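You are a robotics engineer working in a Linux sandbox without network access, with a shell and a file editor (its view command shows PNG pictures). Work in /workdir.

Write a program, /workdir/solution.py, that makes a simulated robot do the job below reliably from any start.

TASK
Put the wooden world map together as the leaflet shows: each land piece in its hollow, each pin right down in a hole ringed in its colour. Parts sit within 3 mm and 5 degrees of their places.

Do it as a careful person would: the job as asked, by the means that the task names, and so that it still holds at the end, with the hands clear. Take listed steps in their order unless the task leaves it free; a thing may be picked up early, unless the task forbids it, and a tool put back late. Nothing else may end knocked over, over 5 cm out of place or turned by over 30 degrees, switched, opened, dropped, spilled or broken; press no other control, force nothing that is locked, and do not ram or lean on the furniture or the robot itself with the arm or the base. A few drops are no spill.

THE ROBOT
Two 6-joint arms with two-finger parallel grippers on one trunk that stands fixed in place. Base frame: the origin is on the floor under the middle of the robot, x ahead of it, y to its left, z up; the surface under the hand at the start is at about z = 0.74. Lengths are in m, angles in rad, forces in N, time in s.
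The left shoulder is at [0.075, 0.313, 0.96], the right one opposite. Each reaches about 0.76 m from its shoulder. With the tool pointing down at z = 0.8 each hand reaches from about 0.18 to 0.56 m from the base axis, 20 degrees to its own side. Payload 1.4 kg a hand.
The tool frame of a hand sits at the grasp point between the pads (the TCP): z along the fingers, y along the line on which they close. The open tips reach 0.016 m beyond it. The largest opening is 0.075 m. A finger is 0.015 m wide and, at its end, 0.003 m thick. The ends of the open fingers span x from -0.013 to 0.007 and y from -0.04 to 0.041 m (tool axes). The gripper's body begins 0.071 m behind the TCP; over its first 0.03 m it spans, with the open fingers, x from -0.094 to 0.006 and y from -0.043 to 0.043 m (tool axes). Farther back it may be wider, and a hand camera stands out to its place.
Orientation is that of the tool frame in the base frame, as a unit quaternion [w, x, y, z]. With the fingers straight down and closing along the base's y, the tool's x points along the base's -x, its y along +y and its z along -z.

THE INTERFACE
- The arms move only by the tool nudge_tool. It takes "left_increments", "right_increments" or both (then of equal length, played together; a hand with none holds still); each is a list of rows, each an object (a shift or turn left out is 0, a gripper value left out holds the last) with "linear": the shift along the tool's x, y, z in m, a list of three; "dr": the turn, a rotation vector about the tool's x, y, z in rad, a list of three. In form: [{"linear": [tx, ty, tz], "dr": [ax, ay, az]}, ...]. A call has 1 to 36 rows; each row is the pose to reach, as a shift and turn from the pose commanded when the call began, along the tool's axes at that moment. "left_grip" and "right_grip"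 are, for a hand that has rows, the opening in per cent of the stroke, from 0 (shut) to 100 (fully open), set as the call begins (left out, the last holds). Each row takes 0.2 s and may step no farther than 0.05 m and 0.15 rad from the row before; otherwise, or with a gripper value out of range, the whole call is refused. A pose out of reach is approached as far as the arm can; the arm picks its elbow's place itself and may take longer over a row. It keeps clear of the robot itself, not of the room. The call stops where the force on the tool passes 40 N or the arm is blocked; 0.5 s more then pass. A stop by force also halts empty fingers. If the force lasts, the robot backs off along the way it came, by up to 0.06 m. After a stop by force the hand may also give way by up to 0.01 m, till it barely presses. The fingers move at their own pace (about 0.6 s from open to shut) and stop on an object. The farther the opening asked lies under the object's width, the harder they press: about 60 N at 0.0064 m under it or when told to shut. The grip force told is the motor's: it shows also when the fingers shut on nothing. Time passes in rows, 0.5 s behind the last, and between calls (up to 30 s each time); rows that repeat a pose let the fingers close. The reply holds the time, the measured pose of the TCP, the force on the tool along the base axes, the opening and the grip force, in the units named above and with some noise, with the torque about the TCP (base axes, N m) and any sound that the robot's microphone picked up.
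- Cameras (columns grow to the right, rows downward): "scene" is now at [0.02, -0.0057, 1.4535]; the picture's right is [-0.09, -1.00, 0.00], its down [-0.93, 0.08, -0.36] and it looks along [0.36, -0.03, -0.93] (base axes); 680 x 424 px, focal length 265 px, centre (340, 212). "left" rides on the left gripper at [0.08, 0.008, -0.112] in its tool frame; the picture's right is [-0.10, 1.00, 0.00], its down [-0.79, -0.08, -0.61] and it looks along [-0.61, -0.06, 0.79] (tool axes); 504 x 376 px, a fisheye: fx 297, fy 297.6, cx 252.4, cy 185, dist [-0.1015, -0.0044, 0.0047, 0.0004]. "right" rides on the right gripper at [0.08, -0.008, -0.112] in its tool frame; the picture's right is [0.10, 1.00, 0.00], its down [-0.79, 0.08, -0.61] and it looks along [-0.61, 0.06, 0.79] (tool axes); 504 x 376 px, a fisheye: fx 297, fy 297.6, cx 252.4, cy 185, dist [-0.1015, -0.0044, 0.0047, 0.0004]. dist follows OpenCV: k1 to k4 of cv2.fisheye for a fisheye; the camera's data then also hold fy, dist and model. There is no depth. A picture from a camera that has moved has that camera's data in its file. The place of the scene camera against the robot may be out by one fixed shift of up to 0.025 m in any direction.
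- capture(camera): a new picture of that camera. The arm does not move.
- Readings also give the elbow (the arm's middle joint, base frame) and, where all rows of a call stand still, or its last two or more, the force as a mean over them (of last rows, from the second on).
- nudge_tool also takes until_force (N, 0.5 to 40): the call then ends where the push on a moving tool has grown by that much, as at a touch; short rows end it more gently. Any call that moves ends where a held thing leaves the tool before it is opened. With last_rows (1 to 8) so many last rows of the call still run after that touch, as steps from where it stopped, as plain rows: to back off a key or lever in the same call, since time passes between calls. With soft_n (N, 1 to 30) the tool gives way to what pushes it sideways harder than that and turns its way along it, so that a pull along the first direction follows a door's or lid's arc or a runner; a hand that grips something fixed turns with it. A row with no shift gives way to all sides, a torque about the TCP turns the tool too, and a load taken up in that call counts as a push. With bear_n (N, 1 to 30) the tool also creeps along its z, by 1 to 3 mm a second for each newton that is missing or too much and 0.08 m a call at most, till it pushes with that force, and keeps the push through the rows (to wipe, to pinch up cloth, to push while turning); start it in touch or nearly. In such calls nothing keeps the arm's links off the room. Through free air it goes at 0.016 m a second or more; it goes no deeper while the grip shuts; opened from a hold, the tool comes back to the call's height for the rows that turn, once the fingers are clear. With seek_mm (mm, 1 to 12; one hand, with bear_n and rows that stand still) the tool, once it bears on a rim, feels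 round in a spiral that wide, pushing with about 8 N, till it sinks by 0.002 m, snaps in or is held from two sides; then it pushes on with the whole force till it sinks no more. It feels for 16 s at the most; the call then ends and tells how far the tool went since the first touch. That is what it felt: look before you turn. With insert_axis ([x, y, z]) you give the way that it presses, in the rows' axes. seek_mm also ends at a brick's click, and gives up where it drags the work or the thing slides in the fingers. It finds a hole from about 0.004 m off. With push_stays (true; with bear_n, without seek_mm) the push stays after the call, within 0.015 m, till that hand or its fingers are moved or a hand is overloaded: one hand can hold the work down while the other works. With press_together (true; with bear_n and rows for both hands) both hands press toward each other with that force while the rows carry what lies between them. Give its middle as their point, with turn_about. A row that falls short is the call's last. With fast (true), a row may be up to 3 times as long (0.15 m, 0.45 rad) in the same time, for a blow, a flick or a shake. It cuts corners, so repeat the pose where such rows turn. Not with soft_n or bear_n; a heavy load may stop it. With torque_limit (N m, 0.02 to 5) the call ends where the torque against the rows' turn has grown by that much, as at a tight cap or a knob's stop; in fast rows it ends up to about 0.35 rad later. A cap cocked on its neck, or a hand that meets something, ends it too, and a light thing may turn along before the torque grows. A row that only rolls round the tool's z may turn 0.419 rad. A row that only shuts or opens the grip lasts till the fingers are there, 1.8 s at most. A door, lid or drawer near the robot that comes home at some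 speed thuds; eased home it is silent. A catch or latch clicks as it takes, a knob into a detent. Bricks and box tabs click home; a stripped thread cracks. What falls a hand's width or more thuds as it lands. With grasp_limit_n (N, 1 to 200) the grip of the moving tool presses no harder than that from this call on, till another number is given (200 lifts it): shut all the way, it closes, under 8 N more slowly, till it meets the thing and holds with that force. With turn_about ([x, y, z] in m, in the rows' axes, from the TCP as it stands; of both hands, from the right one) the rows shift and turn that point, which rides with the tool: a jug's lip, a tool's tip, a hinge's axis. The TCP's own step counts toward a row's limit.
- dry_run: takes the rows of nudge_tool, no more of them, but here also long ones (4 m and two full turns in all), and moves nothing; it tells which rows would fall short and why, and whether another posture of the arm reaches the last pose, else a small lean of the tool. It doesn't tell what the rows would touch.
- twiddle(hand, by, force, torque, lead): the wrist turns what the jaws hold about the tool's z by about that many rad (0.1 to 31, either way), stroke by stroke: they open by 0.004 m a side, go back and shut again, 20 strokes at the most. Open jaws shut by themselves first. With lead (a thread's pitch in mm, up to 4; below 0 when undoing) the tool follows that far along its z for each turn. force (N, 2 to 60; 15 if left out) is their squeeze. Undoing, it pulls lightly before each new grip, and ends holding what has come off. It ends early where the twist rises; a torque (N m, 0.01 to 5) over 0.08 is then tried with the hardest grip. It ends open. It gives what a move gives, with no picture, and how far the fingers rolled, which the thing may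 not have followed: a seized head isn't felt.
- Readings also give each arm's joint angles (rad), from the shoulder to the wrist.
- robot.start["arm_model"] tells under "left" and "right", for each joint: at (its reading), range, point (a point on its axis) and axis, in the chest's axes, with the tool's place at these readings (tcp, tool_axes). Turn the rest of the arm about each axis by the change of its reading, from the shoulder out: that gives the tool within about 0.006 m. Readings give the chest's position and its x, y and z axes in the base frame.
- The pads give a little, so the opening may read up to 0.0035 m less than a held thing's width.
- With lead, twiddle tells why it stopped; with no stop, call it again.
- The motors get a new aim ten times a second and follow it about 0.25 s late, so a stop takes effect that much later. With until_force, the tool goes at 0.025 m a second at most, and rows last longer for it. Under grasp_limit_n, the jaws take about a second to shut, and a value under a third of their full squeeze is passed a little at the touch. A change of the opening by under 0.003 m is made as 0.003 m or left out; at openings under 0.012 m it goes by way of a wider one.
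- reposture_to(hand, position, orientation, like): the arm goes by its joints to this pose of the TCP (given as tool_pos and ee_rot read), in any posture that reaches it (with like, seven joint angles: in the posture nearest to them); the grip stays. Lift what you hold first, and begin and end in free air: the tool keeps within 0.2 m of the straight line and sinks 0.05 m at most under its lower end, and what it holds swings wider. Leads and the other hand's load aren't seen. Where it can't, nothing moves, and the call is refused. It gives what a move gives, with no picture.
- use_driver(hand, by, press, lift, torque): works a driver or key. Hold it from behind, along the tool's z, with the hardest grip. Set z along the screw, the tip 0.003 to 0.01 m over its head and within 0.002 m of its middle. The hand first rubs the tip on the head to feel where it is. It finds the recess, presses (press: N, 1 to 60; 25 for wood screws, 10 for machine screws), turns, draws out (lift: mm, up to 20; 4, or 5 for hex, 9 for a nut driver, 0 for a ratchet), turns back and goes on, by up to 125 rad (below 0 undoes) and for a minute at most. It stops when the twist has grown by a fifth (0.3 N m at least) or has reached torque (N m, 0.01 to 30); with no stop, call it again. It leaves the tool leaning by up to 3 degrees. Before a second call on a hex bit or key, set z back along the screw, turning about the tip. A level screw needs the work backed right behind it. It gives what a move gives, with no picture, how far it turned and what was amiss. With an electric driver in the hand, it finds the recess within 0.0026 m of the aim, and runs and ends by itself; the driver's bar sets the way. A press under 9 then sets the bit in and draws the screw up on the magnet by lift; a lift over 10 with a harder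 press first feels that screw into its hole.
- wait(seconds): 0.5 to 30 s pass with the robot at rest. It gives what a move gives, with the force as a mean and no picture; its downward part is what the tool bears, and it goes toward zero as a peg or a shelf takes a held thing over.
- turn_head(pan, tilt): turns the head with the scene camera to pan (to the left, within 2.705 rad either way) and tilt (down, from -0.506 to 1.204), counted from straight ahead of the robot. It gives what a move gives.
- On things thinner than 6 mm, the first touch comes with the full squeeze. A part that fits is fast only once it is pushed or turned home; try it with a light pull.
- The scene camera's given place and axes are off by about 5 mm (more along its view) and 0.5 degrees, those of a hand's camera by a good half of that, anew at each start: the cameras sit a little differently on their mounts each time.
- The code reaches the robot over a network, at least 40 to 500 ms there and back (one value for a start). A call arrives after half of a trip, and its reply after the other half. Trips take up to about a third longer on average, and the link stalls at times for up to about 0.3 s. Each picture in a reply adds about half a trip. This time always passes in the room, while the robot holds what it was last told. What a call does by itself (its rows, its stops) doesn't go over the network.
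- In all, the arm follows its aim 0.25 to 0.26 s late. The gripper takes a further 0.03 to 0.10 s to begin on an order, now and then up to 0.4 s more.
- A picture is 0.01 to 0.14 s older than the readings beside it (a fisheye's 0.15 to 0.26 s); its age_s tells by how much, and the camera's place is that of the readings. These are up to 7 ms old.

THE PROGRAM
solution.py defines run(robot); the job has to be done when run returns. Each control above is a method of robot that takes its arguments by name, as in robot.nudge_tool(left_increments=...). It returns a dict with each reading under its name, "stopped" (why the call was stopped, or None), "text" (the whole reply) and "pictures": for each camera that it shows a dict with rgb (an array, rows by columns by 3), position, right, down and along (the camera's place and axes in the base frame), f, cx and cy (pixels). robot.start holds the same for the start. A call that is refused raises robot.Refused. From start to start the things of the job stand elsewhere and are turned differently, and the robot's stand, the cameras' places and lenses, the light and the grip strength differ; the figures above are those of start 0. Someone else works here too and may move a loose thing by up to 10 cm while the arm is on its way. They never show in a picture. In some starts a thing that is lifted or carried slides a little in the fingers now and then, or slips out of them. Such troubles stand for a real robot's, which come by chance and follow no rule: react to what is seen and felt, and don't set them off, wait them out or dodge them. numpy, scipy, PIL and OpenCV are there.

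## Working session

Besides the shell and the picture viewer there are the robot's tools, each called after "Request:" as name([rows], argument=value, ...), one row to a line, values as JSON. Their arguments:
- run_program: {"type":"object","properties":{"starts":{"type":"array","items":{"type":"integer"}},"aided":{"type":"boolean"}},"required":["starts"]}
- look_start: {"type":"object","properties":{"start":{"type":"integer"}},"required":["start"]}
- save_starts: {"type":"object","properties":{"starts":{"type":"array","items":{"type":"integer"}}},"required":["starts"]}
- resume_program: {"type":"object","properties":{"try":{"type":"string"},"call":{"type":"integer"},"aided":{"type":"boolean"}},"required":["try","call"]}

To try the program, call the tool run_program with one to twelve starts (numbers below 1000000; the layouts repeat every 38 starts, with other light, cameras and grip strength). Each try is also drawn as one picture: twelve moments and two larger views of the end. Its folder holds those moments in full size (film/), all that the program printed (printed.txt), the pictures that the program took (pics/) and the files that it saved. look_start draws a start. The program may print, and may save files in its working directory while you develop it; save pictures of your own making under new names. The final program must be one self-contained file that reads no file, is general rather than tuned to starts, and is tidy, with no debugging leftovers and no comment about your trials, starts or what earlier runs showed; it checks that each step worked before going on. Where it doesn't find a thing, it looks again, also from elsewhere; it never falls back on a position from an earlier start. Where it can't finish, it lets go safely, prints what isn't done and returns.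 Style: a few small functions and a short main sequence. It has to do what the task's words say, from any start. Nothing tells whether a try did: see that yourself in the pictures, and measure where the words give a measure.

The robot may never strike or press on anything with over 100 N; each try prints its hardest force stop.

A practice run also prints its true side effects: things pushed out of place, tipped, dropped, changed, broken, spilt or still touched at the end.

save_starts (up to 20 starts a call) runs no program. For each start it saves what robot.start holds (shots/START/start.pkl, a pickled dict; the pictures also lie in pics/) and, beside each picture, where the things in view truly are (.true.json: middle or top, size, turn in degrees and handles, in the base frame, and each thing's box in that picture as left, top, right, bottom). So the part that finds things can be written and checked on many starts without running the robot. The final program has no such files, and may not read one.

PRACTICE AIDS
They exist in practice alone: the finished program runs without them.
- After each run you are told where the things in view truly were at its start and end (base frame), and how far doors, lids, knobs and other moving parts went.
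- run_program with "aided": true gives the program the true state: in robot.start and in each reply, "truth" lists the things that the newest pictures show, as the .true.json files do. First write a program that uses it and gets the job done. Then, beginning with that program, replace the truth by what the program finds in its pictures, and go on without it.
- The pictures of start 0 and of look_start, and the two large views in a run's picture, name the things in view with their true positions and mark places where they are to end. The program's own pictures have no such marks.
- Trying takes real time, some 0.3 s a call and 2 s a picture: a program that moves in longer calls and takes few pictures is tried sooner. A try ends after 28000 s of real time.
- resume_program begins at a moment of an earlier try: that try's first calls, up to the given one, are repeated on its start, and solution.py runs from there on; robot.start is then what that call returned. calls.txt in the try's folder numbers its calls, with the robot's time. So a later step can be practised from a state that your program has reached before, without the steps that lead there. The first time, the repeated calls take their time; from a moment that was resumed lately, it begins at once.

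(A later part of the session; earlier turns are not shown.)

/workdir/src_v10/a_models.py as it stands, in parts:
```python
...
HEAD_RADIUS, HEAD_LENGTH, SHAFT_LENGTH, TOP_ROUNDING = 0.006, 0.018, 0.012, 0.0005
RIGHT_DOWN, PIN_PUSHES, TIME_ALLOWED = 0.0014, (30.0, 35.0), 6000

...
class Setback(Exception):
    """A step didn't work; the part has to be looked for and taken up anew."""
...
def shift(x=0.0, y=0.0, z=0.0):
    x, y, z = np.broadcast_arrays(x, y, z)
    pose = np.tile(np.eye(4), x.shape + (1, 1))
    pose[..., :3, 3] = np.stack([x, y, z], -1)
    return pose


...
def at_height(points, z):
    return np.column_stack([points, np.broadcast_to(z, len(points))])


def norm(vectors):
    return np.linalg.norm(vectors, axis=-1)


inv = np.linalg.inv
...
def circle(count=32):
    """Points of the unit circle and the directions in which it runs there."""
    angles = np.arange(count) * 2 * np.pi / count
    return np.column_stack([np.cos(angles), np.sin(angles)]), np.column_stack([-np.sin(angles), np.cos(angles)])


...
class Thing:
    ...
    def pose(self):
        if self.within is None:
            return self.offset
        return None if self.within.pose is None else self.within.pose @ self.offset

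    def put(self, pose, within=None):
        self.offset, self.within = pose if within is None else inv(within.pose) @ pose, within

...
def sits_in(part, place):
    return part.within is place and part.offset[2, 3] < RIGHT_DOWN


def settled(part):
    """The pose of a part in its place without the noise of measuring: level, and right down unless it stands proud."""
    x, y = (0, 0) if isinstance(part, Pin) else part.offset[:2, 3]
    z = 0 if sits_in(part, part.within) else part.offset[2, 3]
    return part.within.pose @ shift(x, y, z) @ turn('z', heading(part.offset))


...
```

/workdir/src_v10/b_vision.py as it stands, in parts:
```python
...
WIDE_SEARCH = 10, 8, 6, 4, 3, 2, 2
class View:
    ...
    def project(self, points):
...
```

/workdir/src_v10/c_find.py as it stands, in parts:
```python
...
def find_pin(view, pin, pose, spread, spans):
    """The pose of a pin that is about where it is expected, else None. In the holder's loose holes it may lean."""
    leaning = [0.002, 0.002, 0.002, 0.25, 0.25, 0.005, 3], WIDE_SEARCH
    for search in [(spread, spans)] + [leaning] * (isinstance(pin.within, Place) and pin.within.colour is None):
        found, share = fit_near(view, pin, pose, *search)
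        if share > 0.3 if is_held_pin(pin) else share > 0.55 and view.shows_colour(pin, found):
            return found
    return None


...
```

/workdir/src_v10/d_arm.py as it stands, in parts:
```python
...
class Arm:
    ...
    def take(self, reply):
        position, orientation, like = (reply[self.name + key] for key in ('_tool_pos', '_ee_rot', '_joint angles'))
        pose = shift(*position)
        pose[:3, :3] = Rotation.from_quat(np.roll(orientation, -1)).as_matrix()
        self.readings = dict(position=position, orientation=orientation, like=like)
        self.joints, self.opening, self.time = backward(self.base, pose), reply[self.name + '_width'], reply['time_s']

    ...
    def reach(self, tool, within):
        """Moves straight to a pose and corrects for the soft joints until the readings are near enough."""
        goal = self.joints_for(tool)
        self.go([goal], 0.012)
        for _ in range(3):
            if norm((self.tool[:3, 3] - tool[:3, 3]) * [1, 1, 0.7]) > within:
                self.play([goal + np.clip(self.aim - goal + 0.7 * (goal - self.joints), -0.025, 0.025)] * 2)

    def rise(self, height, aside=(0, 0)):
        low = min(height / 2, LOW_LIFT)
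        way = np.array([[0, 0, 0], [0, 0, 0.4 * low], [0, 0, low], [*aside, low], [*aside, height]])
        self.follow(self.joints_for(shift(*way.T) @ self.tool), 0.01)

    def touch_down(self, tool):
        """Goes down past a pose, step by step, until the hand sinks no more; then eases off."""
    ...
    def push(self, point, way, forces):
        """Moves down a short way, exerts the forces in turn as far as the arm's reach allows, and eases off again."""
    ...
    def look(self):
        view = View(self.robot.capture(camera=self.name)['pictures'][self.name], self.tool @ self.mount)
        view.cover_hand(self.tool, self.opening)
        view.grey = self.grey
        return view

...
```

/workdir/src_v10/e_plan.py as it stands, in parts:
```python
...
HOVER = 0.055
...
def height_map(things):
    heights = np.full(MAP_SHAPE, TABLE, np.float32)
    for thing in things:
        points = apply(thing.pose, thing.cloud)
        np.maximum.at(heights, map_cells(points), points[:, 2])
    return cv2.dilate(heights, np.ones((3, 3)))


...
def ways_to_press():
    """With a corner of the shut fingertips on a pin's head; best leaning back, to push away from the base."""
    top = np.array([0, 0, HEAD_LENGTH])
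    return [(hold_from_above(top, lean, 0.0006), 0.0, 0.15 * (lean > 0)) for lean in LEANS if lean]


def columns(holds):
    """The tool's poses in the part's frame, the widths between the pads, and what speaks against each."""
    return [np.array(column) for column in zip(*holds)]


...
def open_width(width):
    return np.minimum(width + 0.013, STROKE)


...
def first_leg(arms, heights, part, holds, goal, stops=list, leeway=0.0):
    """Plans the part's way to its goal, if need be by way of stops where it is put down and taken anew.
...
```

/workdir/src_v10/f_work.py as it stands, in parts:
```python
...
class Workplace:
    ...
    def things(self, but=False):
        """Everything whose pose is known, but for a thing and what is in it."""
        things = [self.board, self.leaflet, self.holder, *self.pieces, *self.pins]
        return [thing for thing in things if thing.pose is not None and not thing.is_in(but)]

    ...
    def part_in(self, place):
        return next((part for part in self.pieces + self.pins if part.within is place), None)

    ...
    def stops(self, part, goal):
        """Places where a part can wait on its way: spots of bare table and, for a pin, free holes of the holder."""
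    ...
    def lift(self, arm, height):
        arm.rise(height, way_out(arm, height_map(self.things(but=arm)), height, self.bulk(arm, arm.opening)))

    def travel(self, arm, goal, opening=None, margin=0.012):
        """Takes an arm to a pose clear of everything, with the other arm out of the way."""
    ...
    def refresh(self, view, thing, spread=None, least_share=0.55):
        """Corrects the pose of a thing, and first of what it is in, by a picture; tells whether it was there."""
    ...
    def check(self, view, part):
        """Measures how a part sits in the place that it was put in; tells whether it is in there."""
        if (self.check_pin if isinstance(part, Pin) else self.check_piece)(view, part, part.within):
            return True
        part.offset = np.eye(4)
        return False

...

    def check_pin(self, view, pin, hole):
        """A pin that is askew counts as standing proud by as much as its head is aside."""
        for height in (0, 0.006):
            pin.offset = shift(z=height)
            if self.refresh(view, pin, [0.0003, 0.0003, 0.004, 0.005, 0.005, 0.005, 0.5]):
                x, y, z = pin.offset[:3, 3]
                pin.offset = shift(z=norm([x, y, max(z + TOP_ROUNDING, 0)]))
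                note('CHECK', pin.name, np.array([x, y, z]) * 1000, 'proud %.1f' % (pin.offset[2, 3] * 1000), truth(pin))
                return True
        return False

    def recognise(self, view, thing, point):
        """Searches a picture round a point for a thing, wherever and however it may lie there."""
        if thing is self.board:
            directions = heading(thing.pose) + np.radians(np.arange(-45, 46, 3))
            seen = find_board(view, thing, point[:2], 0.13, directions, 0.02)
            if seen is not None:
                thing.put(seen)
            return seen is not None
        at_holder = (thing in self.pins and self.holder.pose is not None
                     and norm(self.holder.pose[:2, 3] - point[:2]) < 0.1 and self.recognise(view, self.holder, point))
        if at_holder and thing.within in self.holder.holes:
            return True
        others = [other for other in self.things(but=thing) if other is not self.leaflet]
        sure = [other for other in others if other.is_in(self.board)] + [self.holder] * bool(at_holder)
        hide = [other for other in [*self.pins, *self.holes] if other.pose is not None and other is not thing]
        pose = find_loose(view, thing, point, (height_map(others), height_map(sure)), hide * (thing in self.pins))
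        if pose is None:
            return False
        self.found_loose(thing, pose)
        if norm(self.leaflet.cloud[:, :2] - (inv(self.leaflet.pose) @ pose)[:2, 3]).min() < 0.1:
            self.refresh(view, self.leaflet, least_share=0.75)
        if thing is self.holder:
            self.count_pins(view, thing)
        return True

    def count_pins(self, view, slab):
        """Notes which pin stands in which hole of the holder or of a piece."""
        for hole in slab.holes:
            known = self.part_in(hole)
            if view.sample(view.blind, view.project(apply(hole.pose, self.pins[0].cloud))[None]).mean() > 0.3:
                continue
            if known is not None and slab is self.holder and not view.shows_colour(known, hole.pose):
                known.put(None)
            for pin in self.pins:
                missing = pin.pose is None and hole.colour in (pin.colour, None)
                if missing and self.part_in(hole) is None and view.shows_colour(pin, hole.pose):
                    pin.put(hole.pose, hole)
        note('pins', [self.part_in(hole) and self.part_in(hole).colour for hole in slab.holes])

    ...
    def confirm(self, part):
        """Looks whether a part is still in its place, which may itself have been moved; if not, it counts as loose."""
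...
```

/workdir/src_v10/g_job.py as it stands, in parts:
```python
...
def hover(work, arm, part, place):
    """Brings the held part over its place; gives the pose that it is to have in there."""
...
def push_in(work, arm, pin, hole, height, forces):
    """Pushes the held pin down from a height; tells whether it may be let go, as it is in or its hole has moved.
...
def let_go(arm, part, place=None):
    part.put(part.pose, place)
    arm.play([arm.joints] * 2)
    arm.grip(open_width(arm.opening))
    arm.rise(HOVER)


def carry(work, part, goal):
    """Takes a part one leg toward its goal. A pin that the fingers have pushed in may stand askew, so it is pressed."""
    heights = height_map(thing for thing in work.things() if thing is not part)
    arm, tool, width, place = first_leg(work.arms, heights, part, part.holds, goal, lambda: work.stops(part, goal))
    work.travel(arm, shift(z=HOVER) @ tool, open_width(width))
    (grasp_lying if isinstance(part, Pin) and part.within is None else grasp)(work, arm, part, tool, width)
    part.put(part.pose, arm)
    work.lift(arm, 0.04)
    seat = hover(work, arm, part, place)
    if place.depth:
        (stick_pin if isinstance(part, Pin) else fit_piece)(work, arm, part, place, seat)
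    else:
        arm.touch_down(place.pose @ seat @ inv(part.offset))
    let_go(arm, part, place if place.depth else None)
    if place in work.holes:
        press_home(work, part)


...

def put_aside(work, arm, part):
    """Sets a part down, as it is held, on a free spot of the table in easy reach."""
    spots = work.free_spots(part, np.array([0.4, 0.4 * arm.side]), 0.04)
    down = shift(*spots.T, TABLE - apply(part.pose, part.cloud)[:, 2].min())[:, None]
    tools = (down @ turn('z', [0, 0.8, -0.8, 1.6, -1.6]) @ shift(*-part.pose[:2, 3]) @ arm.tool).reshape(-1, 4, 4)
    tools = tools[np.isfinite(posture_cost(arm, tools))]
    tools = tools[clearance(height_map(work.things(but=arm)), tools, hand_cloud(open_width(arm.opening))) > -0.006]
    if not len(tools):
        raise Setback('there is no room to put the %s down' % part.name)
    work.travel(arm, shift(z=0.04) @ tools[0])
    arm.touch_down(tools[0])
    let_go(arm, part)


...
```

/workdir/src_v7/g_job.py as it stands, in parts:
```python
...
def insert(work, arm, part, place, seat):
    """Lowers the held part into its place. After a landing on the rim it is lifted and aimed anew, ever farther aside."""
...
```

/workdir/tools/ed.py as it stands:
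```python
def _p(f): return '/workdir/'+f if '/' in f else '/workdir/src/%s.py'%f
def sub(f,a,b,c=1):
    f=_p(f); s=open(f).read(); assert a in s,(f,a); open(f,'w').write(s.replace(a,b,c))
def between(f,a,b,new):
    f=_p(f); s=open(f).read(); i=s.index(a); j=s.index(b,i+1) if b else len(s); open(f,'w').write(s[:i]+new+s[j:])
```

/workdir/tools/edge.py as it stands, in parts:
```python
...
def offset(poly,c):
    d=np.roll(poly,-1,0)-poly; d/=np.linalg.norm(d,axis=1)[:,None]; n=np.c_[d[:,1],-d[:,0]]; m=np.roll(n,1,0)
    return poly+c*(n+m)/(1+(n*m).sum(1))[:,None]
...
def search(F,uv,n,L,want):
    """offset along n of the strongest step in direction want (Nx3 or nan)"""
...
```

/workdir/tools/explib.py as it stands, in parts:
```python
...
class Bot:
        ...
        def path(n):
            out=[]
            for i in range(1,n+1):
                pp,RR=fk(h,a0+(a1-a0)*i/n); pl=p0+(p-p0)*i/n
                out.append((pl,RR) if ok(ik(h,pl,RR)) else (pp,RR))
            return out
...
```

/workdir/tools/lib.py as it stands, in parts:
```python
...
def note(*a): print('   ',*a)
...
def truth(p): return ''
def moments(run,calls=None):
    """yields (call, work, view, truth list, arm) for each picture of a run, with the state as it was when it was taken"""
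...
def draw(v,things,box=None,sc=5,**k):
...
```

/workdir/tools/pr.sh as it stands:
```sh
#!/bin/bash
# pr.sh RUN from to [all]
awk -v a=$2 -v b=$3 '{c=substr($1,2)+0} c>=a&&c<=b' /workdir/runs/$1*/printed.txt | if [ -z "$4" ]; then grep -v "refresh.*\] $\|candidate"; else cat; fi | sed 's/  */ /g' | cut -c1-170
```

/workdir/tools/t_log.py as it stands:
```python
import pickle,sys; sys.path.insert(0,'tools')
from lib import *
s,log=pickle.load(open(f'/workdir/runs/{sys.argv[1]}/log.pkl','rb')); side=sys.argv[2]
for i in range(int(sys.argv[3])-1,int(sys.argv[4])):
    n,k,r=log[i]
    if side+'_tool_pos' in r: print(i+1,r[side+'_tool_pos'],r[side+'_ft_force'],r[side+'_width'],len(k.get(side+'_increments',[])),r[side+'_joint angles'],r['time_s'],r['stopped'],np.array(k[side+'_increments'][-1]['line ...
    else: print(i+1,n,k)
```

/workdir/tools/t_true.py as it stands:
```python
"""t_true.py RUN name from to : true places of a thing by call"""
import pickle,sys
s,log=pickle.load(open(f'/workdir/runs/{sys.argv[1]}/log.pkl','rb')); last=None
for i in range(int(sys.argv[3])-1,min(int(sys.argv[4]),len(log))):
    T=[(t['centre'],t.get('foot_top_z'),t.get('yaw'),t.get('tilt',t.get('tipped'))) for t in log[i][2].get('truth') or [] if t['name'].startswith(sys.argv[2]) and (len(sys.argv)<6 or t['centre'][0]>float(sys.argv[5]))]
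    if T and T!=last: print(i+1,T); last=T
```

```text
                                                                                                                                                                                                                                                                                                                                                                                                                                                                                                                                                                                                                                                                                                                                                                                                                                                                                                                                                                                                                                                                                                                                                                                                                                                                                                                                                                                                                                                                                                                                                                                                                                                                                                                                                                                                                                                                                                                                                                                                                                                                                                                                                                                                                                                                                                                                                                                                                                        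                                                                                                               
real 2987 s, cpu 34 s, setbacks 0 undone []

start 544: the program ran to its end; ended at 1343 s after 544 calls; force stops 0; side effects: none; picture: runs/038_start544/film.png
truly, at the start (base frame, m): map board middle [0.322, -0.122, 0.749], turned -91.0 degrees; north america piece middle [0.271, 0.207, 0.756], turned -90.0 degrees; south america piece middle [0.298, 0.382, 0.747], turned -101.0 degrees; greenland piece middle [0.427, 0.213, 0.747], turned 34.0 degrees; africa piece middle [0.349, -0.47, 0.756], turned -76.0 degrees; europe piece middle [0.317, -0.641, 0.747], turned -115.0 degrees; asia piece middle [0.186, -0.503, 0.756], turned -100.0 degrees; australia piece middle [0.459, -0.495, 0.747], turned 136.0 degrees; blue map pin middle [0.58, 0.24, 0.761], turned -77.0 degrees; green map pin middle [0.588, 0.205, 0.761], turned -77.0 degrees; red map pin middle [0.596, 0.169, 0.761], turned -77.0 degrees; yellow map pin middle [0.604, 0.134, 0.761], turned -77.0 degrees; blue map pin middle [0.615, 0.248, 0.761], turned -77.0 degrees; green map pin middle [0.623, 0.213, 0.761], turned -77.0 degrees; red map pin middle [0.631, 0.178, 0.761], turned -77.0 degrees; yellow map pin middle [0.639, 0.143, 0.761], turned -77.0 degrees
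truly, at the end (base frame, m): map board middle [0.322, -0.122, 0.749], turned -91.0 degrees; north america piece middle [0.365, 0.017, 0.77], turned -91.0 degrees; south america piece middle [0.274, -0.046, 0.761], turned -91.0 degrees; greenland piece middle [0.406, -0.063, 0.761], turned -91.0 degrees; africa piece middle [0.304, -0.134, 0.77], turned -91.0 degrees; europe piece middle [0.38, -0.145, 0.761], turned -91.0 degrees; asia piece middle [0.361, -0.242, 0.77], turned -91.0 degrees; australia piece middle [0.263, -0.271, 0.761], turned -91.0 degrees; blue map pin middle [0.359, -0.013, 0.771], turned -11.0 degrees; green map pin middle [0.286, -0.046, 0.771], turned -19.0 degrees; red map pin middle [0.361, 0.018, 0.771], turned -100.0 degrees; yellow map pin middle [0.278, -0.145, 0.771], turned -131.0 degrees; blue map pin middle [0.264, -0.271, 0.771], turned -146.0 degrees; green map pin middle [0.346, -0.245, 0.771], turned -132.0 degrees; red map pin middle [0.381, -0.159, 0.771], turned -122.0 degrees; yellow map pin middle [0.341, -0.206, 0.771], turned -121.0 degrees
                                                                                                                                                                                                                                                                                                                                                                                                                                                                                                                                                                                                                                                                                                                                                                                                                                                                                                                                                                                                                                                                                                                                                                                                                                                                                                                                           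                                                                                                                                                                                                                                                                                                                                                                                                                                                                                                                                                                                                                                                                                                                                                                                                                                                                                                                                                                                                                                                                                                                                                                                                            
real 2624 s, cpu 27 s, setbacks 0 undone []

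start 543: the program ran to its end; ended at 1390 s after 615 calls; force stops 0; side effects: none; picture: runs/038_start543/film.png
truly, at the start (base frame, m): map board middle [0.338, -0.024, 0.749], turned 89.0 degrees; north america piece middle [0.263, 0.328, 0.756], turned -83.0 degrees; south america piece middle [0.416, 0.386, 0.747], turned -116.0 degrees; greenland piece middle [0.395, 0.269, 0.747], turned 121.0 degrees; africa piece middle [0.425, -0.333, 0.756], turned -91.0 degrees; europe piece middle [0.518, -0.503, 0.747], turned 142.0 degrees; asia piece middle [0.275, -0.388, 0.756], turned -92.0 degrees; australia piece middle [0.556, -0.4, 0.747], turned 126.0 degrees; blue map pin middle [0.524, 0.282, 0.761], turned -73.0 degrees; green map pin middle [0.535, 0.247, 0.761], turned -73.0 degrees; red map pin middle [0.546, 0.213, 0.761], turned -73.0 degrees; yellow map pin middle [0.557, 0.179, 0.761], turned -73.0 degrees; blue map pin middle [0.559, 0.292, 0.761], turned -73.0 degrees; green map pin middle [0.57, 0.258, 0.761], turned -73.0 degrees; red map pin middle [0.58, 0.224, 0.761], turned -73.0 degrees; yellow map pin middle [0.591, 0.189, 0.761], turned -73.0 degrees
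truly, at the end (base frame, m): map board middle [0.338, -0.024, 0.749], turned 89.0 degrees; north america piece middle [0.296, -0.162, 0.77], turned 89.0 degrees; south america piece middle [0.386, -0.1, 0.761], turned 89.0 degrees; greenland piece middle [0.254, -0.083, 0.761], turned 89.0 degrees; africa piece middle [0.357, -0.011, 0.77], turned 89.0 degrees; europe piece middle [0.28, -0.001, 0.761], turned 89.0 degrees; asia piece middle [0.299, 0.096, 0.77], turned 89.0 degrees; australia piece middle [0.396, 0.125, 0.761], turned 88.0 degrees; blue map pin middle [0.395, 0.126, 0.771], turned -43.0 degrees; green map pin middle [0.314, 0.099, 0.771], turned -92.0 degrees; red map pin middle [0.279, 0.013, 0.771], turned -61.0 degrees; yellow map pin middle [0.382, -0.001, 0.771], turned 157.0 degrees; blue map pin middle [0.301, -0.132, 0.771], turned 19.0 degrees; yellow map pin middle [0.319, 0.06, 0.771], turned -111.0 degrees
                                                                                                                                                                                                                                                                                                                                                                                                                                                                                                                                                                                                                                                                                                                                                                                                                                                                                                                                                                                                                                                                                                                                                                                                                                                                                                                                                                                                                                                                                                    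                                                                                                                                                                                                                                                                                                                                                                                                                                                                                                                                                                                                                                                                                                                                                                                                                                                                                                                                                                                                                                                   
real 2527 s, cpu 28 s, setbacks 4 undone []

start 555: the program ran to its end; ended at 1398 s after 602 calls; force stops 0; side effects: none; picture: runs/038_start555/film.png
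truly, at the start (base frame, m): map board middle [0.446, -0.063, 0.749], turned -95.0 degrees; north america piece middle [0.312, 0.272, 0.756], turned -99.0 degrees; south america piece middle [0.45, 0.394, 0.747], turned -174.0 degrees; greenland piece middle [0.44, 0.266, 0.747], turned -68.0 degrees; africa piece middle [0.473, -0.413, 0.756], turned -92.0 degrees; europe piece middle [0.491, -0.514, 0.747], turned 9.0 degrees; asia piece middle [0.287, -0.43, 0.756], turned -87.0 degrees; blue map pin middle [0.544, 0.323, 0.761], turned -94.0 degrees; green map pin middle [0.541, 0.287, 0.761], turned -94.0 degrees; red map pin middle [0.539, 0.251, 0.761], turned -94.0 degrees; blue map pin middle [0.58, 0.32, 0.761], turned -94.0 degrees
truly, at the end (base frame, m): map board middle [0.446, -0.063, 0.749], turned -95.0 degrees; north america piece middle [0.497, 0.072, 0.77], turned -95.0 degrees; south america piece middle [0.402, 0.017, 0.761], turned -95.0 degrees; greenland piece middle [0.533, -0.011, 0.761], turned -95.0 degrees; africa piece middle [0.427, -0.074, 0.77], turned -95.0 degrees; europe piece middle [0.502, -0.091, 0.761], turned -95.0 degrees; asia piece middle [0.477, -0.185, 0.77], turned -95.0 degrees; australia piece middle [0.378, -0.208, 0.761], turned -95.0 degrees; blue map pin middle [0.379, -0.209, 0.771], turned -156.0 degrees; green map pin middle [0.462, -0.187, 0.771], turned -145.0 degrees; red map pin middle [0.502, -0.105, 0.771], turned -135.0 degrees; yellow map pin middle [0.459, -0.148, 0.771], turned -125.0 degrees; blue map pin middle [0.49, 0.043, 0.771], turned 56.0 degrees; green map pin middle [0.415, 0.016, 0.771], turned -45.0 degrees; red map pin middle [0.494, 0.074, 0.771], turned 45.0 degrees; yellow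 map pin middle [0.401, -0.083, 0.771], turned 65.0 degrees
                                                                                                                                                                                                                                                                                                                                                                                                                                                                                                                                                                                                                                                                                                                                                                                                                                                                                                                                                                                                                                                                                                                                                                                                                                                                                                                                                                                                                                                                                                                                                                                                                                                                                                                                                                                                                                                                                                                                                                                                                                                                                                                                                                                                                                                                                                                                                                                                                                    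                                                                                                                   
real 2922 s, cpu 32 s, setbacks 1 undone []

start 557: the program ran to its end; ended at 1238 s after 559 calls; force stops 1, the hardest at 61 N; side effects: none; picture: runs/038_start557/film.png
truly, at the start (base frame, m): map board middle [0.342, -0.15, 0.749], turned -91.0 degrees; north america piece middle [0.315, 0.185, 0.756], turned -100.0 degrees; south america piece middle [0.39, 0.341, 0.747], turned -103.0 degrees; greenland piece middle [0.565, 0.063, 0.747], turned 125.0 degrees; africa piece middle [0.446, -0.465, 0.756], turned -100.0 degrees; europe piece middle [0.451, -0.655, 0.747], turned -50.0 degrees; asia piece middle [0.28, -0.506, 0.756], turned -101.0 degrees; australia piece middle [0.586, -0.457, 0.747], turned -119.0 degrees; blue map pin middle [0.551, 0.285, 0.761], turned -83.0 degrees; green map pin middle [0.555, 0.25, 0.761], turned -83.0 degrees; red map pin middle [0.559, 0.214, 0.761], turned -83.0 degrees; yellow map pin middle [0.563, 0.178, 0.761], turned -83.0 degrees; blue map pin middle [0.587, 0.29, 0.761], turned -83.0 degrees; green map pin middle [0.591, 0.254, 0.761], turned -83.0 degrees; red map pin middle [0.595, 0.218, 0.761], turned -83.0 degrees; yellow map pin middle [0.599, 0.182, 0.761], turned -83.0 degrees
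truly, at the end (base frame, m): map board middle [0.342, -0.15, 0.749], turned -91.0 degrees; north america piece middle [0.384, -0.012, 0.77], turned -91.0 degrees; south america piece middle [0.292, -0.074, 0.761], turned -91.0 degrees; greenland piece middle [0.426, -0.09, 0.761], turned -90.0 degrees; africa piece middle [0.323, -0.162, 0.77], turned -91.0 degrees; europe piece middle [0.4, -0.173, 0.761], turned -91.0 degrees; asia piece middle [0.381, -0.269, 0.77], turned -91.0 degrees; australia piece middle [0.283, -0.299, 0.761], turned -91.0 degrees; blue map pin middle [0.378, -0.041, 0.771], turned -141.0 degrees; green map pin middle [0.305, -0.074, 0.771], turned 138.0 degrees; red map pin middle [0.38, -0.01, 0.771], turned 154.0 degrees; yellow map pin middle [0.297, -0.172, 0.771], turned -132.0 degrees; blue map pin middle [0.284, -0.3, 0.771], turned -151.0 degrees; green map pin middle [0.366, -0.272, 0.771], turned -141.0 degrees; red map pin middle [0.401, -0.187, 0.771], turned -132.0 degrees; yellow map pin middle [0.361, -0.234, 0.771], turned -132.0 degrees
                                                                                                                                                                                                                                                                                                                                                                                                                                                                                                                                                                                                                                                                                                                                                                                                                                                                                                                                                                                                                                                                                                                                                                                                                                                                                                                                                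                                                                                                                                                                                                                                                                                                                                                                                                                                                                                                                                                                                                                                                                                                                                                                                                                                                                                                                                                                                                                                                                                                                                                                                                       
real 2322 s, cpu 34 s, setbacks 1 undone []

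start 567: the program ran to its end; ended at 1556 s after 625 calls; force stops 1, the hardest at 42 N; side effects: none; picture: runs/038_start567/film.png
truly, at the start (base frame, m): map board middle [0.296, -0.148, 0.749], turned -95.0 degrees; north america piece middle [0.209, 0.239, 0.756], turned -81.0 degrees; south america piece middle [0.348, 0.318, 0.747], turned 136.0 degrees; greenland piece middle [0.316, 0.158, 0.747], turned -73.0 degrees; africa piece middle [0.352, -0.496, 0.756], turned -98.0 degrees; europe piece middle [0.494, -0.526, 0.747], turned 125.0 degrees; asia piece middle [0.159, -0.497, 0.756], turned -88.0 degrees; australia piece middle [0.46, -0.376, 0.747], turned 97.0 degrees; blue map pin middle [0.449, 0.258, 0.761], turned -97.0 degrees; green map pin middle [0.444, 0.223, 0.761], turned -97.0 degrees; red map pin middle [0.44, 0.187, 0.761], turned -97.0 degrees; yellow map pin middle [0.435, 0.151, 0.761], turned -97.0 degrees; blue map pin middle [0.484, 0.254, 0.761], turned -97.0 degrees; green map pin middle [0.48, 0.218, 0.761], turned -97.0 degrees; red map pin middle [0.475, 0.183, 0.761], turned -97.0 degrees; yellow map pin middle [0.471, 0.147, 0.761], turned -97.0 degrees
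truly, at the end (base frame, m): map board middle [0.296, -0.148, 0.749], turned -95.0 degrees; north america piece middle [0.348, -0.013, 0.77], turned -96.0 degrees; south america piece middle [0.252, -0.068, 0.761], turned -95.0 degrees; greenland piece middle [0.384, -0.096, 0.761], turned -95.0 degrees; africa piece middle [0.276, -0.159, 0.77], turned -96.0 degrees; europe piece middle [0.351, -0.175, 0.761], turned -96.0 degrees; asia piece middle [0.325, -0.27, 0.77], turned -95.0 degrees; australia piece middle [0.226, -0.293, 0.761], turned -95.0 degrees; blue map pin middle [0.225, -0.294, 0.777], turned 177.0 degrees; green map pin middle [0.31, -0.272, 0.771], turned -156.0 degrees; red map pin middle [0.351, -0.19, 0.771], turned -135.0 degrees; yellow map pin middle [0.308, -0.232, 0.771], turned -146.0 degrees; green map pin middle [0.265, -0.069, 0.771], turned -156.0 degrees; yellow map pin middle [0.25, -0.167, 0.771], turned -156.0 degrees
                                                                                                                                                                                                                                                                                                                                                                                                                                                                                                                                                                                                                                                                                                                                                                                                                                                                                                                                                                                                                                                                                                                                                                                                                                                                                                                                                                                                                                                                                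                                                                                                                                                                                                                                                                                                                                                                                                                                                                                                                                                                                                                                                                                                                                                                                                                                                                                                                                                                                                                                                                       
real 3038 s, cpu 36 s, setbacks 3 undone []
```

```bash
cd /workdir && cp final_033.py solution.py; for s in 540 559 566 543 555 557 567; do echo "== $s"; grep -a "SETBACK\|STOPPED" runs/038_start$s/printed.txt | sed 's/  */ /g' | cut -c1-120; done; grep -a "blue pin\|Australia" runs/038_start567/printed.txt | grep -v "refresh.*\] $\|candidate" | sed 's/  */ /g' | cut -c1-140 | awk '{c=substr($1,2)+0} c>300' | head -40
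```

```text
== 540
 [109 p42 t267] SETBACK the North America is no longer where it was
== 559
 [113 p48 t267] SETBACK the South America has slipped in the fingers
 [190 p76 t429] SETBACK North America doesn't go into its hollow
 [266 p100 t577] SETBACK the fingers missed the Europe
 [465 p161 t953] SETBACK the yellow pin is no longer where it was
== 566
 [423 p140 t950] SETBACK the yellow pin doesn't go into the hole in pin holder
== 543
 [51 p24 t128] SETBACK the Greenland is no longer where it was
 [199] STOPPED stopped in row 8 (right hand): the held thing left the tool; the commanded pose is now the measured one
 [199 p70 t468] SETBACK the right arm stopped: stopped in row 8 (right hand): the held thing left the tool; the commande
 [269 p90 t612] SETBACK the fingers of the left hand don't get down
 [288 p94 t662] SETBACK the fingers of the left hand don't get down
== 555
 [239 p92 t536] SETBACK Africa doesn't go into its hollow
== 557
 [155 p55 t345] SETBACK the fingers missed the Australia
 [521] STOPPED stopped in row 13 (left hand): the force on the tool passed its limit at 61 N (the readings are from afte
== 567
 [145 p57 t374] SETBACK the Australia can't be put into the hollow as it is held
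 [163 p60 t411] SETBACK the fingers missed the Australia
 [199 p71 t505] SETBACK the Europe is no longer where it was
 [325] STOPPED stopped in row 9 (right hand): the force on the tool passed its limit at 42 N (the readings are from afte
 [301 p107 t722] INSERT blue pin [ 3.18 -2.98 11.22] [11.94 5.91 2.7 ] [-0.1 -1.3 4.9] T[0.229, -0.295] [0.768, 0.798] t1
 [304 p108 t731] INSERT blue pin [-0.16 -0.29 8.03] [ 7.09 7. -10.89] [-0.9 2.7 5.9] T[0.226, -0.292] [0.764, 0.795] t1
 [312 p109 t740] INSERT blue pin [-0.14 -0.96 6.47] pushed T[0.227, -0.294] [0.763, 0.793] t1
 [317 p109 t750] plan blue pin right to hole in Australia [ 0.22 -0.29] cost 0.41 hold 6 lean 0.20 leeway 0.0
 [332 p111 t798] CHECK blue pin [-0.31 -1.2 -5.99] proud 1.2 T[0.224, -0.295] [0.76, 0.794] t16
 [528 p160 t1301] BRING blue pin hole in North America cpu 33
 [528 p160 t1301] plan blue pin left to hole in North America [ 0.34 -0.04] cost 0.04 hold 0 lean 0.01 leeway 0.0
 [544 p165 t1338] INSERT blue pin [-0.73 1.09 18.2 ] [ 6.84 1.16 -5.35] [-1.1 0.6 -0.6] T[0.341, -0.042] [0.774, 0.805] t0
 [546 p166 t1342] INSERT blue pin [-0.18 0.37 8.07] [ 7.55 2.42 -3.91] [ 0. -0.4 4.9] T[0.341, -0.043] [0.764, 0.794] t0
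 [550 p167 t1349] INSERT blue pin [-0.55 0.61 -0.63] pushed T[0.341, -0.042] [0.756, 0.786] t1
 [553 p167 t1356] plan blue pin right to hole in North America [ 0.33 -0.04] cost 0.46 hold 0 lean 0.15 leeway 0.0
 [565 p169 t1391] CHECK blue pin [-0.18 -0.2 -0.56] proud 0.3 T[0.34, -0.042] [0.756, 0.786] t0
 [609 p181 t1496] CHECK blue pin [-0.17 -0.17 -0.55] proud 0.2 T[0.34, -0.042] [0.756, 0.786] t0
 [613 p182 t1516] CHECK Australia [ 0.14 0.36 -0.31] app 0.5 top -0.2 T[0.226, -0.293] [0.754, 0.768] t0
 [613 p182 t1516] CHECK blue pin [-0.24 -0.87 -6.92] proud 0.9 T[0.225, -0.294] [0.762, 0.793] t9
```

```bash
cd /workdir && cat > tools/t_x.py <<'EOF'
import sys; sys.path.insert(0,'/workdir/tools')
from lib import *
ims=[]
for c,w,v,T,a in moments('038_start567',{304,312,319,320,321,332,613}):
    hole=w.pieces[3].holes[0]; p=w.part_in(hole) or w.part_in(a); w.refresh(v,hole)
    ray=(hole.pose-v.pose)[:3,3]; print(c,a.name,'ray',ray*1000,'slant %.2f'%np.arccos(-ray[2]/norm(ray)))
    ims.append(draw(v,[(p,hole.pose)],box=45,sc=4))
cv2.imwrite('v/m.png',np.hstack(ims))
EOF
python tools/t_x.py | grep -v refresh; bash tools/pr.sh 038_start567 304 332 | cut -c1-140;  python tools/t_log.py 038_start567 right 303 331 | grep -v "capture\|dry" | cut -c1-150; python tools/t_true.py 038_start567 blue 303 335 | cut -c1-60
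```

```text
304 left ray [ -21.19 -130.38  -76.32] slant 1.05
312 left ray [ -20.52 -131.03  -72.58] slant 1.07
321 right ray [  58.09   13.49 -200.28] slant 0.29
332 left ray [ -63.27 -210.54 -208.38] slant 0.81
613 left ray [ -64.57 -214.64 -187.28] slant 0.87
 [304 p108 t731] INSERT blue pin [-0.16 -0.29 8.03] [ 7.09 7. -10.89] [-0.9 2.7 5.9] T[0.226, -0.292] [0.764, 0.795] t1
 [310 p108 t736] SHORT out of reach, approached as far as the arm can: row 11
 [310 p108 t736] PUSHED 0.4 [ 0.69 66.25 52.89 68.61 19.92 -3.21] [-0.4 0.6 8.7] 18
 [312 p109 t740] INSERT blue pin [-0.14 -0.96 6.47] pushed T[0.227, -0.294] [0.763, 0.793] t1
 [315 p109 t747] RESYNC 5.1 True
 [317 p109 t750] plan blue pin right to hole in Australia [ 0.22 -0.29] cost 0.41 hold 6 lean 0.20 leeway 0.0
 [325] STOPPED stopped in row 9 (right hand): the force on the tool passed its limit at 42 N (the readings are from after the stop); the com
 [326 p110 t778] RESYNC 20.8 True
 [332 p111 t798] CHECK blue pin [-0.31 -1.2 -5.99] proud 1.2 T[0.224, -0.295] [0.76, 0.794] t16
 [332 p111 t798] BRING green pin hole in Asia cpu 28
 [332 p111 t798] plan green pin left to hole in Asia [ 0.31 -0.27] cost 1.75 hold 4 lean 0.60 leeway 0.0
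303 [0.0344, -0.5093, 0.9923] [0.5, 0.4, -1.1] 0.075 0 [-1.695, -0.148, 0.0, 1.902, 1.299, 1.567, -0.003] 731.2 None  []
310 [0.0344, -0.5093, 0.9923] [0.1, -0.9, 0.2] 0.075 0 [-1.695, -0.148, 0.0, 1.902, 1.299, 1.567, -0.003] 736.5 None  ["row 11 (row 11: the arm would 
311 [0.0344, -0.5093, 0.9923] [0.9, -0.7, -0.7] 0.075 0 [-1.695, -0.148, 0.0, 1.902, 1.299, 1.567, -0.003] 740.1 None  []
313 [0.0344, -0.5093, 0.9923] [-0.5, -0.2, -0.2] 0.075 0 [-1.695, -0.148, 0.0, 1.902, 1.299, 1.567, -0.003] 741.9 None  []
314 [0.0344, -0.5093, 0.9923] [0.3, -0.1, 0.0] 0.075 0 [-1.695, -0.148, 0.0, 1.902, 1.299, 1.567, -0.003] 743.7 None  []
315 [0.0344, -0.5093, 0.9923] [0.4, -0.6, 0.1] 0.075 0 [-1.695, -0.148, 0.0, 1.902, 1.299, 1.567, -0.003] 747.4 None  []
316 [0.0344, -0.5093, 0.9923] [0.5, 0.2, 1.0] 0.075 0 [-1.695, -0.148, 0.0, 1.902, 1.299, 1.567, -0.003] 748.4 None  []
317 [0.0344, -0.5093, 0.9923] [0.5, -0.8, 0.9] 0.075 0 [-1.695, -0.148, 0.0, 1.902, 1.299, 1.567, -0.003] 749.6 None  []
318 [0.0345, -0.5093, 0.9923] [0.1, -0.4, 0.0] 0.075 0 [-1.695, -0.148, 0.0, 1.902, 1.299, 1.567, -0.003] 757.7 None  []
319 [0.0344, -0.5093, 0.9923] [-0.7, -0.1, -0.8] 0.075 0 [-1.695, -0.148, 0.0, 1.902, 1.299, 1.567, -0.003] 763.4 None  []
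320 [0.2228, -0.294, 0.8423] [-1.0, 0.3, 0.9] 0.0 19 [0.04, 0.138, 0.0, 2.327, 0.888, 1.569, -0.01] 768.6 None [250.4  159.97 129.13] []
322 [0.2219, -0.2935, 0.8149] [0.2, -0.3, 0.3] 0.0 4 [0.042, 0.215, 0.0, 2.377, 0.763, 1.569, -0.009] 770.8 None [-4.63  0.04 28.72] []
323 [0.2206, -0.2936, 0.8121] [-0.2, 0.1, -0.2] 0.0 2 [0.04, 0.22, 0.0, 2.384, 0.75, 1.569, -0.009] 772.0 None [ 0.62 -0.15  1.81] []
325 [0.2037, -0.2967, 0.8125] [0.9, -0.5, 0.5] 0.0 27 [0.038, 0.253, 0.0, 2.389, 0.796, 1.58, -0.016] 774.9 stopped in row 9 (right hand): the force o
326 [0.2127, -0.2965, 0.8353] [-1.6, 0.1, -0.4] 0.0 11 [0.035, 0.157, 0.0, 2.356, 0.873, 1.576, -0.017] 777.9 None [  8.76  -0.12 -28.87] []
327 [0.2128, -0.2966, 0.8353] [-0.3, -1.1, 0.6] 0.0 0 [0.037, 0.157, 0.0, 2.356, 0.873, 1.578, -0.017] 778.9 None  []
328 [0.2036, -0.296, 0.8426] [-0.2, 0.0, -1.1] 0.0 3 [0.04, 0.157, 0.0, 2.346, 0.932, 1.58, -0.012] 780.4 None [10.45  0.28 -4.97] []
329 [0.0339, -0.5073, 0.9915] [0.6, 0.4, -0.3] 0.0 19 [-1.695, -0.15, 0.0, 1.908, 1.299, 1.574, 0.003] 785.2 None [ 218.16 -202.87  -89.66] []
330 [0.0338, -0.5073, 0.9915] [0.2, -0.4, -2.0] 0.0 0 [-1.695, -0.15, 0.0, 1.908, 1.299, 1.574, 0.003] 793.0 None  []
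331 [0.0339, -0.5073, 0.9915] [0.0, -0.2, 0.2] 0.0 0 [-1.695, -0.15, 0.0, 1.908, 1.299, 1.574, 0.003] 797.5 None  []
303 [([0.226, -0.292, 0.78], [0.764, 0.795], 175.0, 1), ([0.
310 [([0.226, -0.294, 0.778], [0.763, 0.793], 175.0, 1), ([0
311 [([0.227, -0.294, 0.778], [0.763, 0.793], 175.0, 1), ([0
325 [([0.224, -0.295, 0.777], [0.76, 0.794], 175.0, 17), ([0
326 [([0.224, -0.295, 0.777], [0.76, 0.794], 175.0, 16), ([0
```

View /workdir/v/m.png

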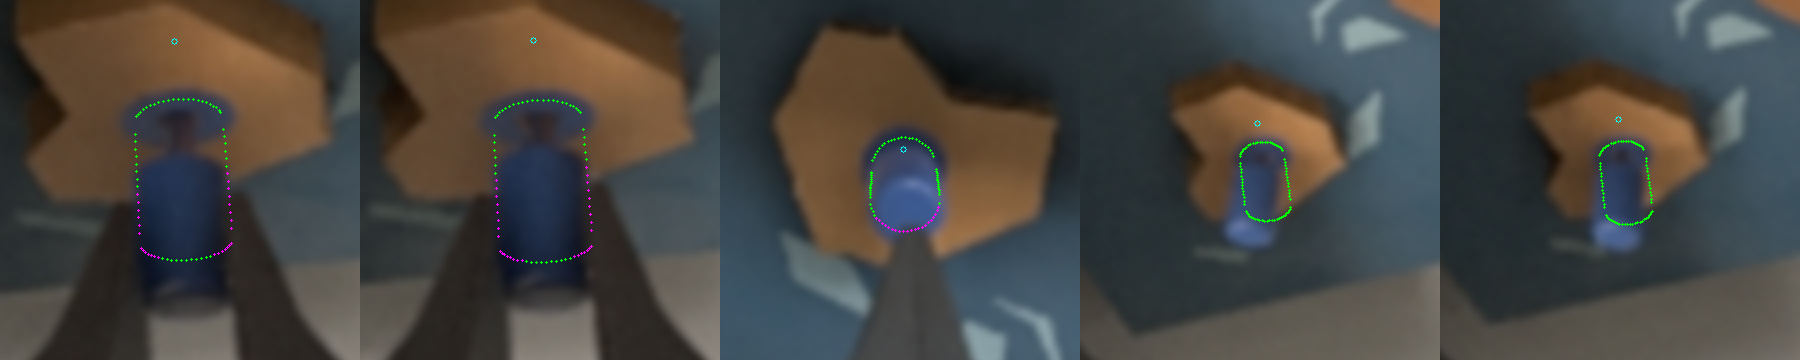

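```bash
cd /workdir && cat > tools/t_press.py <<'EOF'
import sys,re,glob,numpy as np,collections
good=[];cnt=collections.Counter()
for run in sorted(sum([glob.glob('/workdir/runs/%s*'%p) for p in sys.argv[1:]],[])):
    last=None; plan=''; stop=''; lean=''
    for l in open(run+'/printed.txt',errors='ignore'):
        m=re.search(r'plan \w+ pin (\w+) to (.*?) \[.*lean (\S+)',l)
        if m: lean+=' '+m[1][0]+m[3]; plan=m[2]
        if 'STOPPED' in l and 'force' in l: stop+=' STOP%s%s'%(re.search(r'at (\d+) N',l)[1],'press' if last is not None else 'held')
        m=re.search(r'INSERT \w+ pin \[(.*?)\] pushed T\[.*?\] \[(\S+),',l)
        if m: last=round((float(m[2])-0.756)*1000)
        m=re.search(r'\[(\d+) p.*CHECK (\w+) pin \[(.*?)\] proud (\S+) T\[.*?\] \[(\S+), (\S+)\] t(\d+)',l)
        if m:
            z=(float(m[5])+float(m[6]))*500-771; off=list(map(float,m[3].split()))
            if z<-5: last=None; lean=stop=''; continue
            if z<0.6 and int(m[7])<4: good.append(off)
            if last is not None: cnt[last,z<0.6 and int(m[7])<4]+=1
            if z>0.6 or int(m[7])>3 or stop or (last or 0)>3: print(run[-12:],m[1],m[2],'before',last,'after %.0f'%z,'tilt',m[7],'seen',m[4],lean,stop)
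            last=None; lean=stop=''
print(sorted(cnt.items())); good=np.array(good); print(len(good),np.percentile(good[:,2],[0,1,10,50,90,99,100]),np.percentile(np.hypot(*good[:,:2].T),[50,90,99,100]))
EOF
python tools/t_press.py 031 032 035 036 038
```

```text
031_start369 448 blue before 4 after 0 tilt 1 seen 0.5  r0.60 r0.20 
031_start369 829 red before 6 after 5 tilt 0 seen 0.2  l0.01 r0.16 
031_start369 837 blue before None after 5 tilt 0 seen 0.5  
031_start369 837 red before None after 5 tilt 0 seen 0.3  
032_start399 526 red before 1 after 0 tilt 0 seen 0.0  l0.01 r0.15  STOP54held
032_start417 481 blue before 11 after 0 tilt 0 seen 0.2  l0.01 r0.21 
035_start497 571 red before 0 after 0 tilt 0 seen 0.2  l0.01 r0.14  STOP40held
035_start502 570 blue before 12 after 0 tilt 0 seen 0.2  l0.02 r0.15 
038_start557 540 red before 1 after 0 tilt 0 seen 0.1  l0.01 l0.16  STOP61held
038_start567 332 blue before 7 after 6 tilt 16 seen 1.2  l0.60 r0.20  STOP42press
038_start567 613 blue before None after 7 tilt 9 seen 0.9  
[((0, True), 350), ((1, True), 12), ((2, True), 1), ((4, True), 1), ((6, False), 1), ((7, False), 1), ((11, True), 1), ((12, True), 1)]
731 [-1.7   -1.27  -1.01  -0.65  -0.12   0.278  0.61 ] [0.1118034  0.32557641 0.55682927 0.79177017]
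```

```bash
cd /workdir && python - <<'EOF'
import sys; sys.path.insert(0,'tools')
from ed import *
between('g_job','def carry(work','def put_aside','''def take(work, part, goal, stops=list):
    """Grasps a part in a way that suits its goal; gives the arm and the place to go to next."""
    heights = height_map(thing for thing in work.things() if thing is not part)
    arm, tool, width, place = first_leg(work.arms, heights, part, part.holds, goal, stops)
    work.travel(arm, shift(z=HOVER) @ tool, open_width(width))
    (grasp_lying if isinstance(part, Pin) and part.within is None else grasp)(work, arm, part, tool, width)
    part.put(part.pose, arm)
    return arm, place


def carry(work, part, goal):
    """Takes a part one leg toward its goal."""
    arm, place = take(work, part, goal, lambda: work.stops(part, goal))
    work.lift(arm, 0.04)
    seat = hover(work, arm, part, place)
    if place.depth:
        (stick_pin if isinstance(part, Pin) else fit_piece)(work, arm, part, place, seat)
    else:
        arm.touch_down(place.pose @ seat @ inv(part.offset))
    let_go(arm, part, place if place.depth else None)


def push_on(work, pin):
    """Takes hold of a pin that is only part way in, so that it can't tilt, and pushes it down."""
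    pin.put(settled(pin), pin.within)
    height = min(pin.offset[2, 3], SHAFT_LENGTH - 0.003)
    arm, hole = take(work, pin, pin.within)
    push_in(work, arm, pin, hole, height, PIN_PUSHES)
    let_go(arm, pin, hole)


def press_home(work, pin):
    """Presses on a pin's head with the shut fingertips, rocking them a little so that it settles upright."""
    pin.put(settled(pin), pin.within)
    heights = height_map(work.things(but=pin))
    arm, tool, *_ = first_leg(work.arms, heights, pin, columns(ways_to_press()), pin.within)
    work.travel(arm, shift(z=0.03) @ tool, 0.0)
    before = pin.pose
    if work.refresh(arm.look(), pin.within):
        arm.reach(shift(*(pin.pose - before)[:3, 3] + [0, 0, 0.004]) @ tool, 0.0013)
        rocking = 7 * np.array([[0, 0], *circle(5)[0], [1, 0], [0, 0]])
        force = min(PIN_PUSHES) if sits_in(pin, pin.within) else max(PIN_PUSHES)
        way = 0.007 + min(pin.offset[2, 3], NEARLY_DOWN)
        arm.push(pin.pose[:3, 3] + [0, 0, HEAD_LENGTH], way, at_height(rocking, -force))
        arm.rise(0.03)


def advance(work, part, goal):
    """Does the next things that bring a part nearer to its goal, and looks whether they worked."""
    if part.within is not goal:
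        carry(work, part, goal)
    if part.within in work.holes:
        if part.offset[2, 3] > NEARLY_DOWN:
            push_on(work, part)
        press_home(work, part)
    if part.within is not None and not work.confirm(part):
        raise Setback("the %s doesn't sit right" % part.name)


''')
sub('a_models','RIGHT_DOWN, PIN_PUSHES, TIME_ALLOWED = 0.0014, (30.0, 35.0), 6000','RIGHT_DOWN, NEARLY_DOWN, PIN_PUSHES, TIME_ALLOWED = 0.0014, 0.003, (30.0, 35.0), 6000')
between('f_work','    def check_pin','    def recognise','''    def check_pin(self, view, pin, hole):
        """A pin that is askew counts as standing proud by as much as its top is off. None can be sunk in the wood."""
        for height in (0, 0.006):
            pin.offset = shift(z=height)
            if self.refresh(view, pin, [0.0003, 0.0003, 0.004, 0.005, 0.005, 0.005, 0.5]):
                x, y, z = (shift(z=-HEAD_LENGTH) @ pin.offset @ shift(z=HEAD_LENGTH))[:3, 3]
                pin.offset = shift(z=norm([x, y, max(z + TOP_ROUNDING, 0)]))
                note('CHECK', pin.name, np.array([x, y, z]) * 1000, 'proud %.1f' % (pin.offset[2, 3] * 1000), truth(pin))
                if z > -0.0022:
                    return True
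        return False

''')
sub('c_find','''    """The pose of a pin that is about where it is expected, else None. In the holder's loose holes it may lean."""
    leaning = [0.002, 0.002, 0.002, 0.25, 0.25, 0.005, 3], WIDE_SEARCH
    for search in [(spread, spans)] + [leaning] * (isinstance(pin.within, Place) and pin.within.colour is None):
''','''    """The pose of a pin that is about where it is expected, else None. In the holder or part way in, it may lean."""
    may_lean = isinstance(pin.within, Place) and not (pin.within.colour and sits_in(pin, pin.within))
    leaning = [0.002, 0.002, 0.002, 0.25, 0.25, 0.005, 3], WIDE_SEARCH
    for search in [(spread, spans)] + [leaning] * may_lean:
''')
sub('f_work','''        """Notes which pin stands in which hole of the holder or of a piece."""''','''        """Notes which pin stands in which hole of the holder or of a piece. One found in a piece has to be pressed."""''')
sub('f_work','''                    pin.put(hole.pose, hole)''','''                    pin.put(hole.pose @ shift(z=0.002 if hole.colour else 0), hole)''')
EOF
cat > tools/t_check.py <<'EOF'
"""replays all pin checks of runs"""
import sys,re; sys.path.insert(0,'/workdir/tools')
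import lib
from lib import *
lib.note=lambda *a:None
import collections; cnt=collections.Counter()
for run in sorted(sum([glob.glob('/workdir/runs/%s*'%p) for p in sys.argv[1:]],[])):
    calls={int(c) for c in re.findall(r'\[(\d+) p.*CHECK \w+ pin',open(run+'/printed.txt',errors='ignore').read())}
    for c,w,v,T,a in moments(run.split('/')[-1],calls):
        for p in w.pins:
            if p.within in w.holes:
                t=[t for t in T if t['name'].startswith(p.colour) and norm(np.array(t['centre'][:2])-p.pose[:2,3])<0.025]
                if not t or norm(v.project(p.pose[None,:3,3])[0]-v.centre)>120: continue
                down=t[0]['centre'][2]<0.7725; ok=w.check(v,p); res='unseen' if not ok else 'down' if sits_in(p,p.within) else 'proud'
                cnt[down,res]+=1
                if not down or res=='proud': print(run[-12:],c,p.name,t[0]['centre'][2],res,'%.1f'%(p.offset[2,3]*1000))
print(cnt)
EOF
python tools/t_check.py 038 035
```

```text
035_start497 581 blue pin 0.771 proud 12.9
035_start523 500 green pin 0.771 proud 1.5
035_start524 544 green pin 0.771 proud 12.5
038_start543 607 blue pin 0.771 proud 3.4
038_start550 574 yellow pin 0.771 proud 2.1
038_start550 589 red pin 0.771 proud 1.6
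038_start550 589 green pin 0.771 proud 12.7
038_start567 332 blue pin 0.777 proud 8.5
038_start567 613 blue pin 0.777 proud 7.3
Counter({(True, 'down'): 613, (True, 'unseen'): 122, (True, 'proud'): 7, (False, 'proud'): 2})
```

```bash
cd /workdir && for r in 038_start557:521 032_start399:0 035_start497:553; do run=${r%:*}; c=$(grep -a "STOPPED.*force" runs/$run/printed.txt | head -1 | sed 's/.*\[\([0-9]*\)\] STOPPED.*/\1/'); echo $run $c; bash tools/pr.sh $run $((c-3)) $((c+2)) | cut -c1-130; python tools/t_log.py $run left $((c-3)) $c | grep -v "dry\|capture" | cut -c1-120; done
```

```text
038_start557 521
 [519 p157 t1151] INSERT red pin [-0.21 -0.31 8.51] [-0.07 -0.68 -5.95] [-0.2 -0.1 4.4] T[0.379, -0.009] [0.765, 0.795] t0
 [521] STOPPED stopped in row 13 (left hand): the force on the tool passed its limit at 61 N (the readings are from after the stop
 [522 p158 t1154] INSERT red pin [ 0.21 -0.5 -4.32] pushed T[0.38, -0.01] [0.757, 0.788] t0
518 [0.3777, -0.0115, 0.8002] [-0.2, -0.1, 4.4] 0.0105 16 [0.775, 0.991, 0.0, 1.075, 1.059, 1.58, 0.037] 1150.6 None [ 4
521 [0.3769, -0.0119, 0.7877] [1.2, -1.5, -0.3] 0.0109 17 [0.777, 1.009, 0.0, 1.093, 1.026, 1.58, 0.033] 1154.1 stopped 
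032_start399 505
 [503 p153 t1108] INSERT red pin [-0.45 -0.2 8.89] [ 3.02 -1.02 -3.97] [0.2 0.6 5.3] T[0.36, 0.025] [0.765, 0.795] t0
 [505] STOPPED stopped in row 11 (left hand): the force on the tool passed its limit at 54 N (the readings are from after the stop
 [506 p154 t1111] INSERT red pin [-0.16 -0.01 -1.76] pushed T[0.361, 0.025] [0.757, 0.787] t0
502 [0.3557, 0.0272, 0.7989] [0.2, 0.6, 5.3] 0.0107 16 [0.745, 0.829, 0.0, 1.386, 0.929, 1.576, 0.024] 1107.8 None [ 4.0
505 [0.3549, 0.0274, 0.7886] [1.9, -0.4, 0.2] 0.0107 15 [0.747, 0.853, 0.0, 1.389, 0.909, 1.58, 0.024] 1111.0 stopped in
035_start497 553
 [551 p178 t1147] INSERT red pin [0.51 0.34 9.21] [ 1.94 -1.08 -7.31] [-1. -1. 7.7] T[0.411, -0.017] [0.765, 0.795] t1
 [553] STOPPED stopped in row 15 (left hand): the force on the tool passed its limit at 40 N (the readings are from after the stop
 [554 p179 t1151] INSERT red pin [-0.07 -0. -1.93] pushed T[0.411, -0.016] [0.756, 0.786] t1
550 [0.4168, -0.0056, 0.7987] [-1.0, -1.0, 7.7] 0.0108 16 [0.796, 0.986, 0.0, 1.091, 1.108, 1.555, -1.459] 1147.1 None [
553 [0.4161, -0.006, 0.7867] [2.9, -1.8, 2.3] 0.0108 21 [0.801, 1.005, 0.0, 1.107, 1.077, 1.566, -1.457] 1150.8 stopped 
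```

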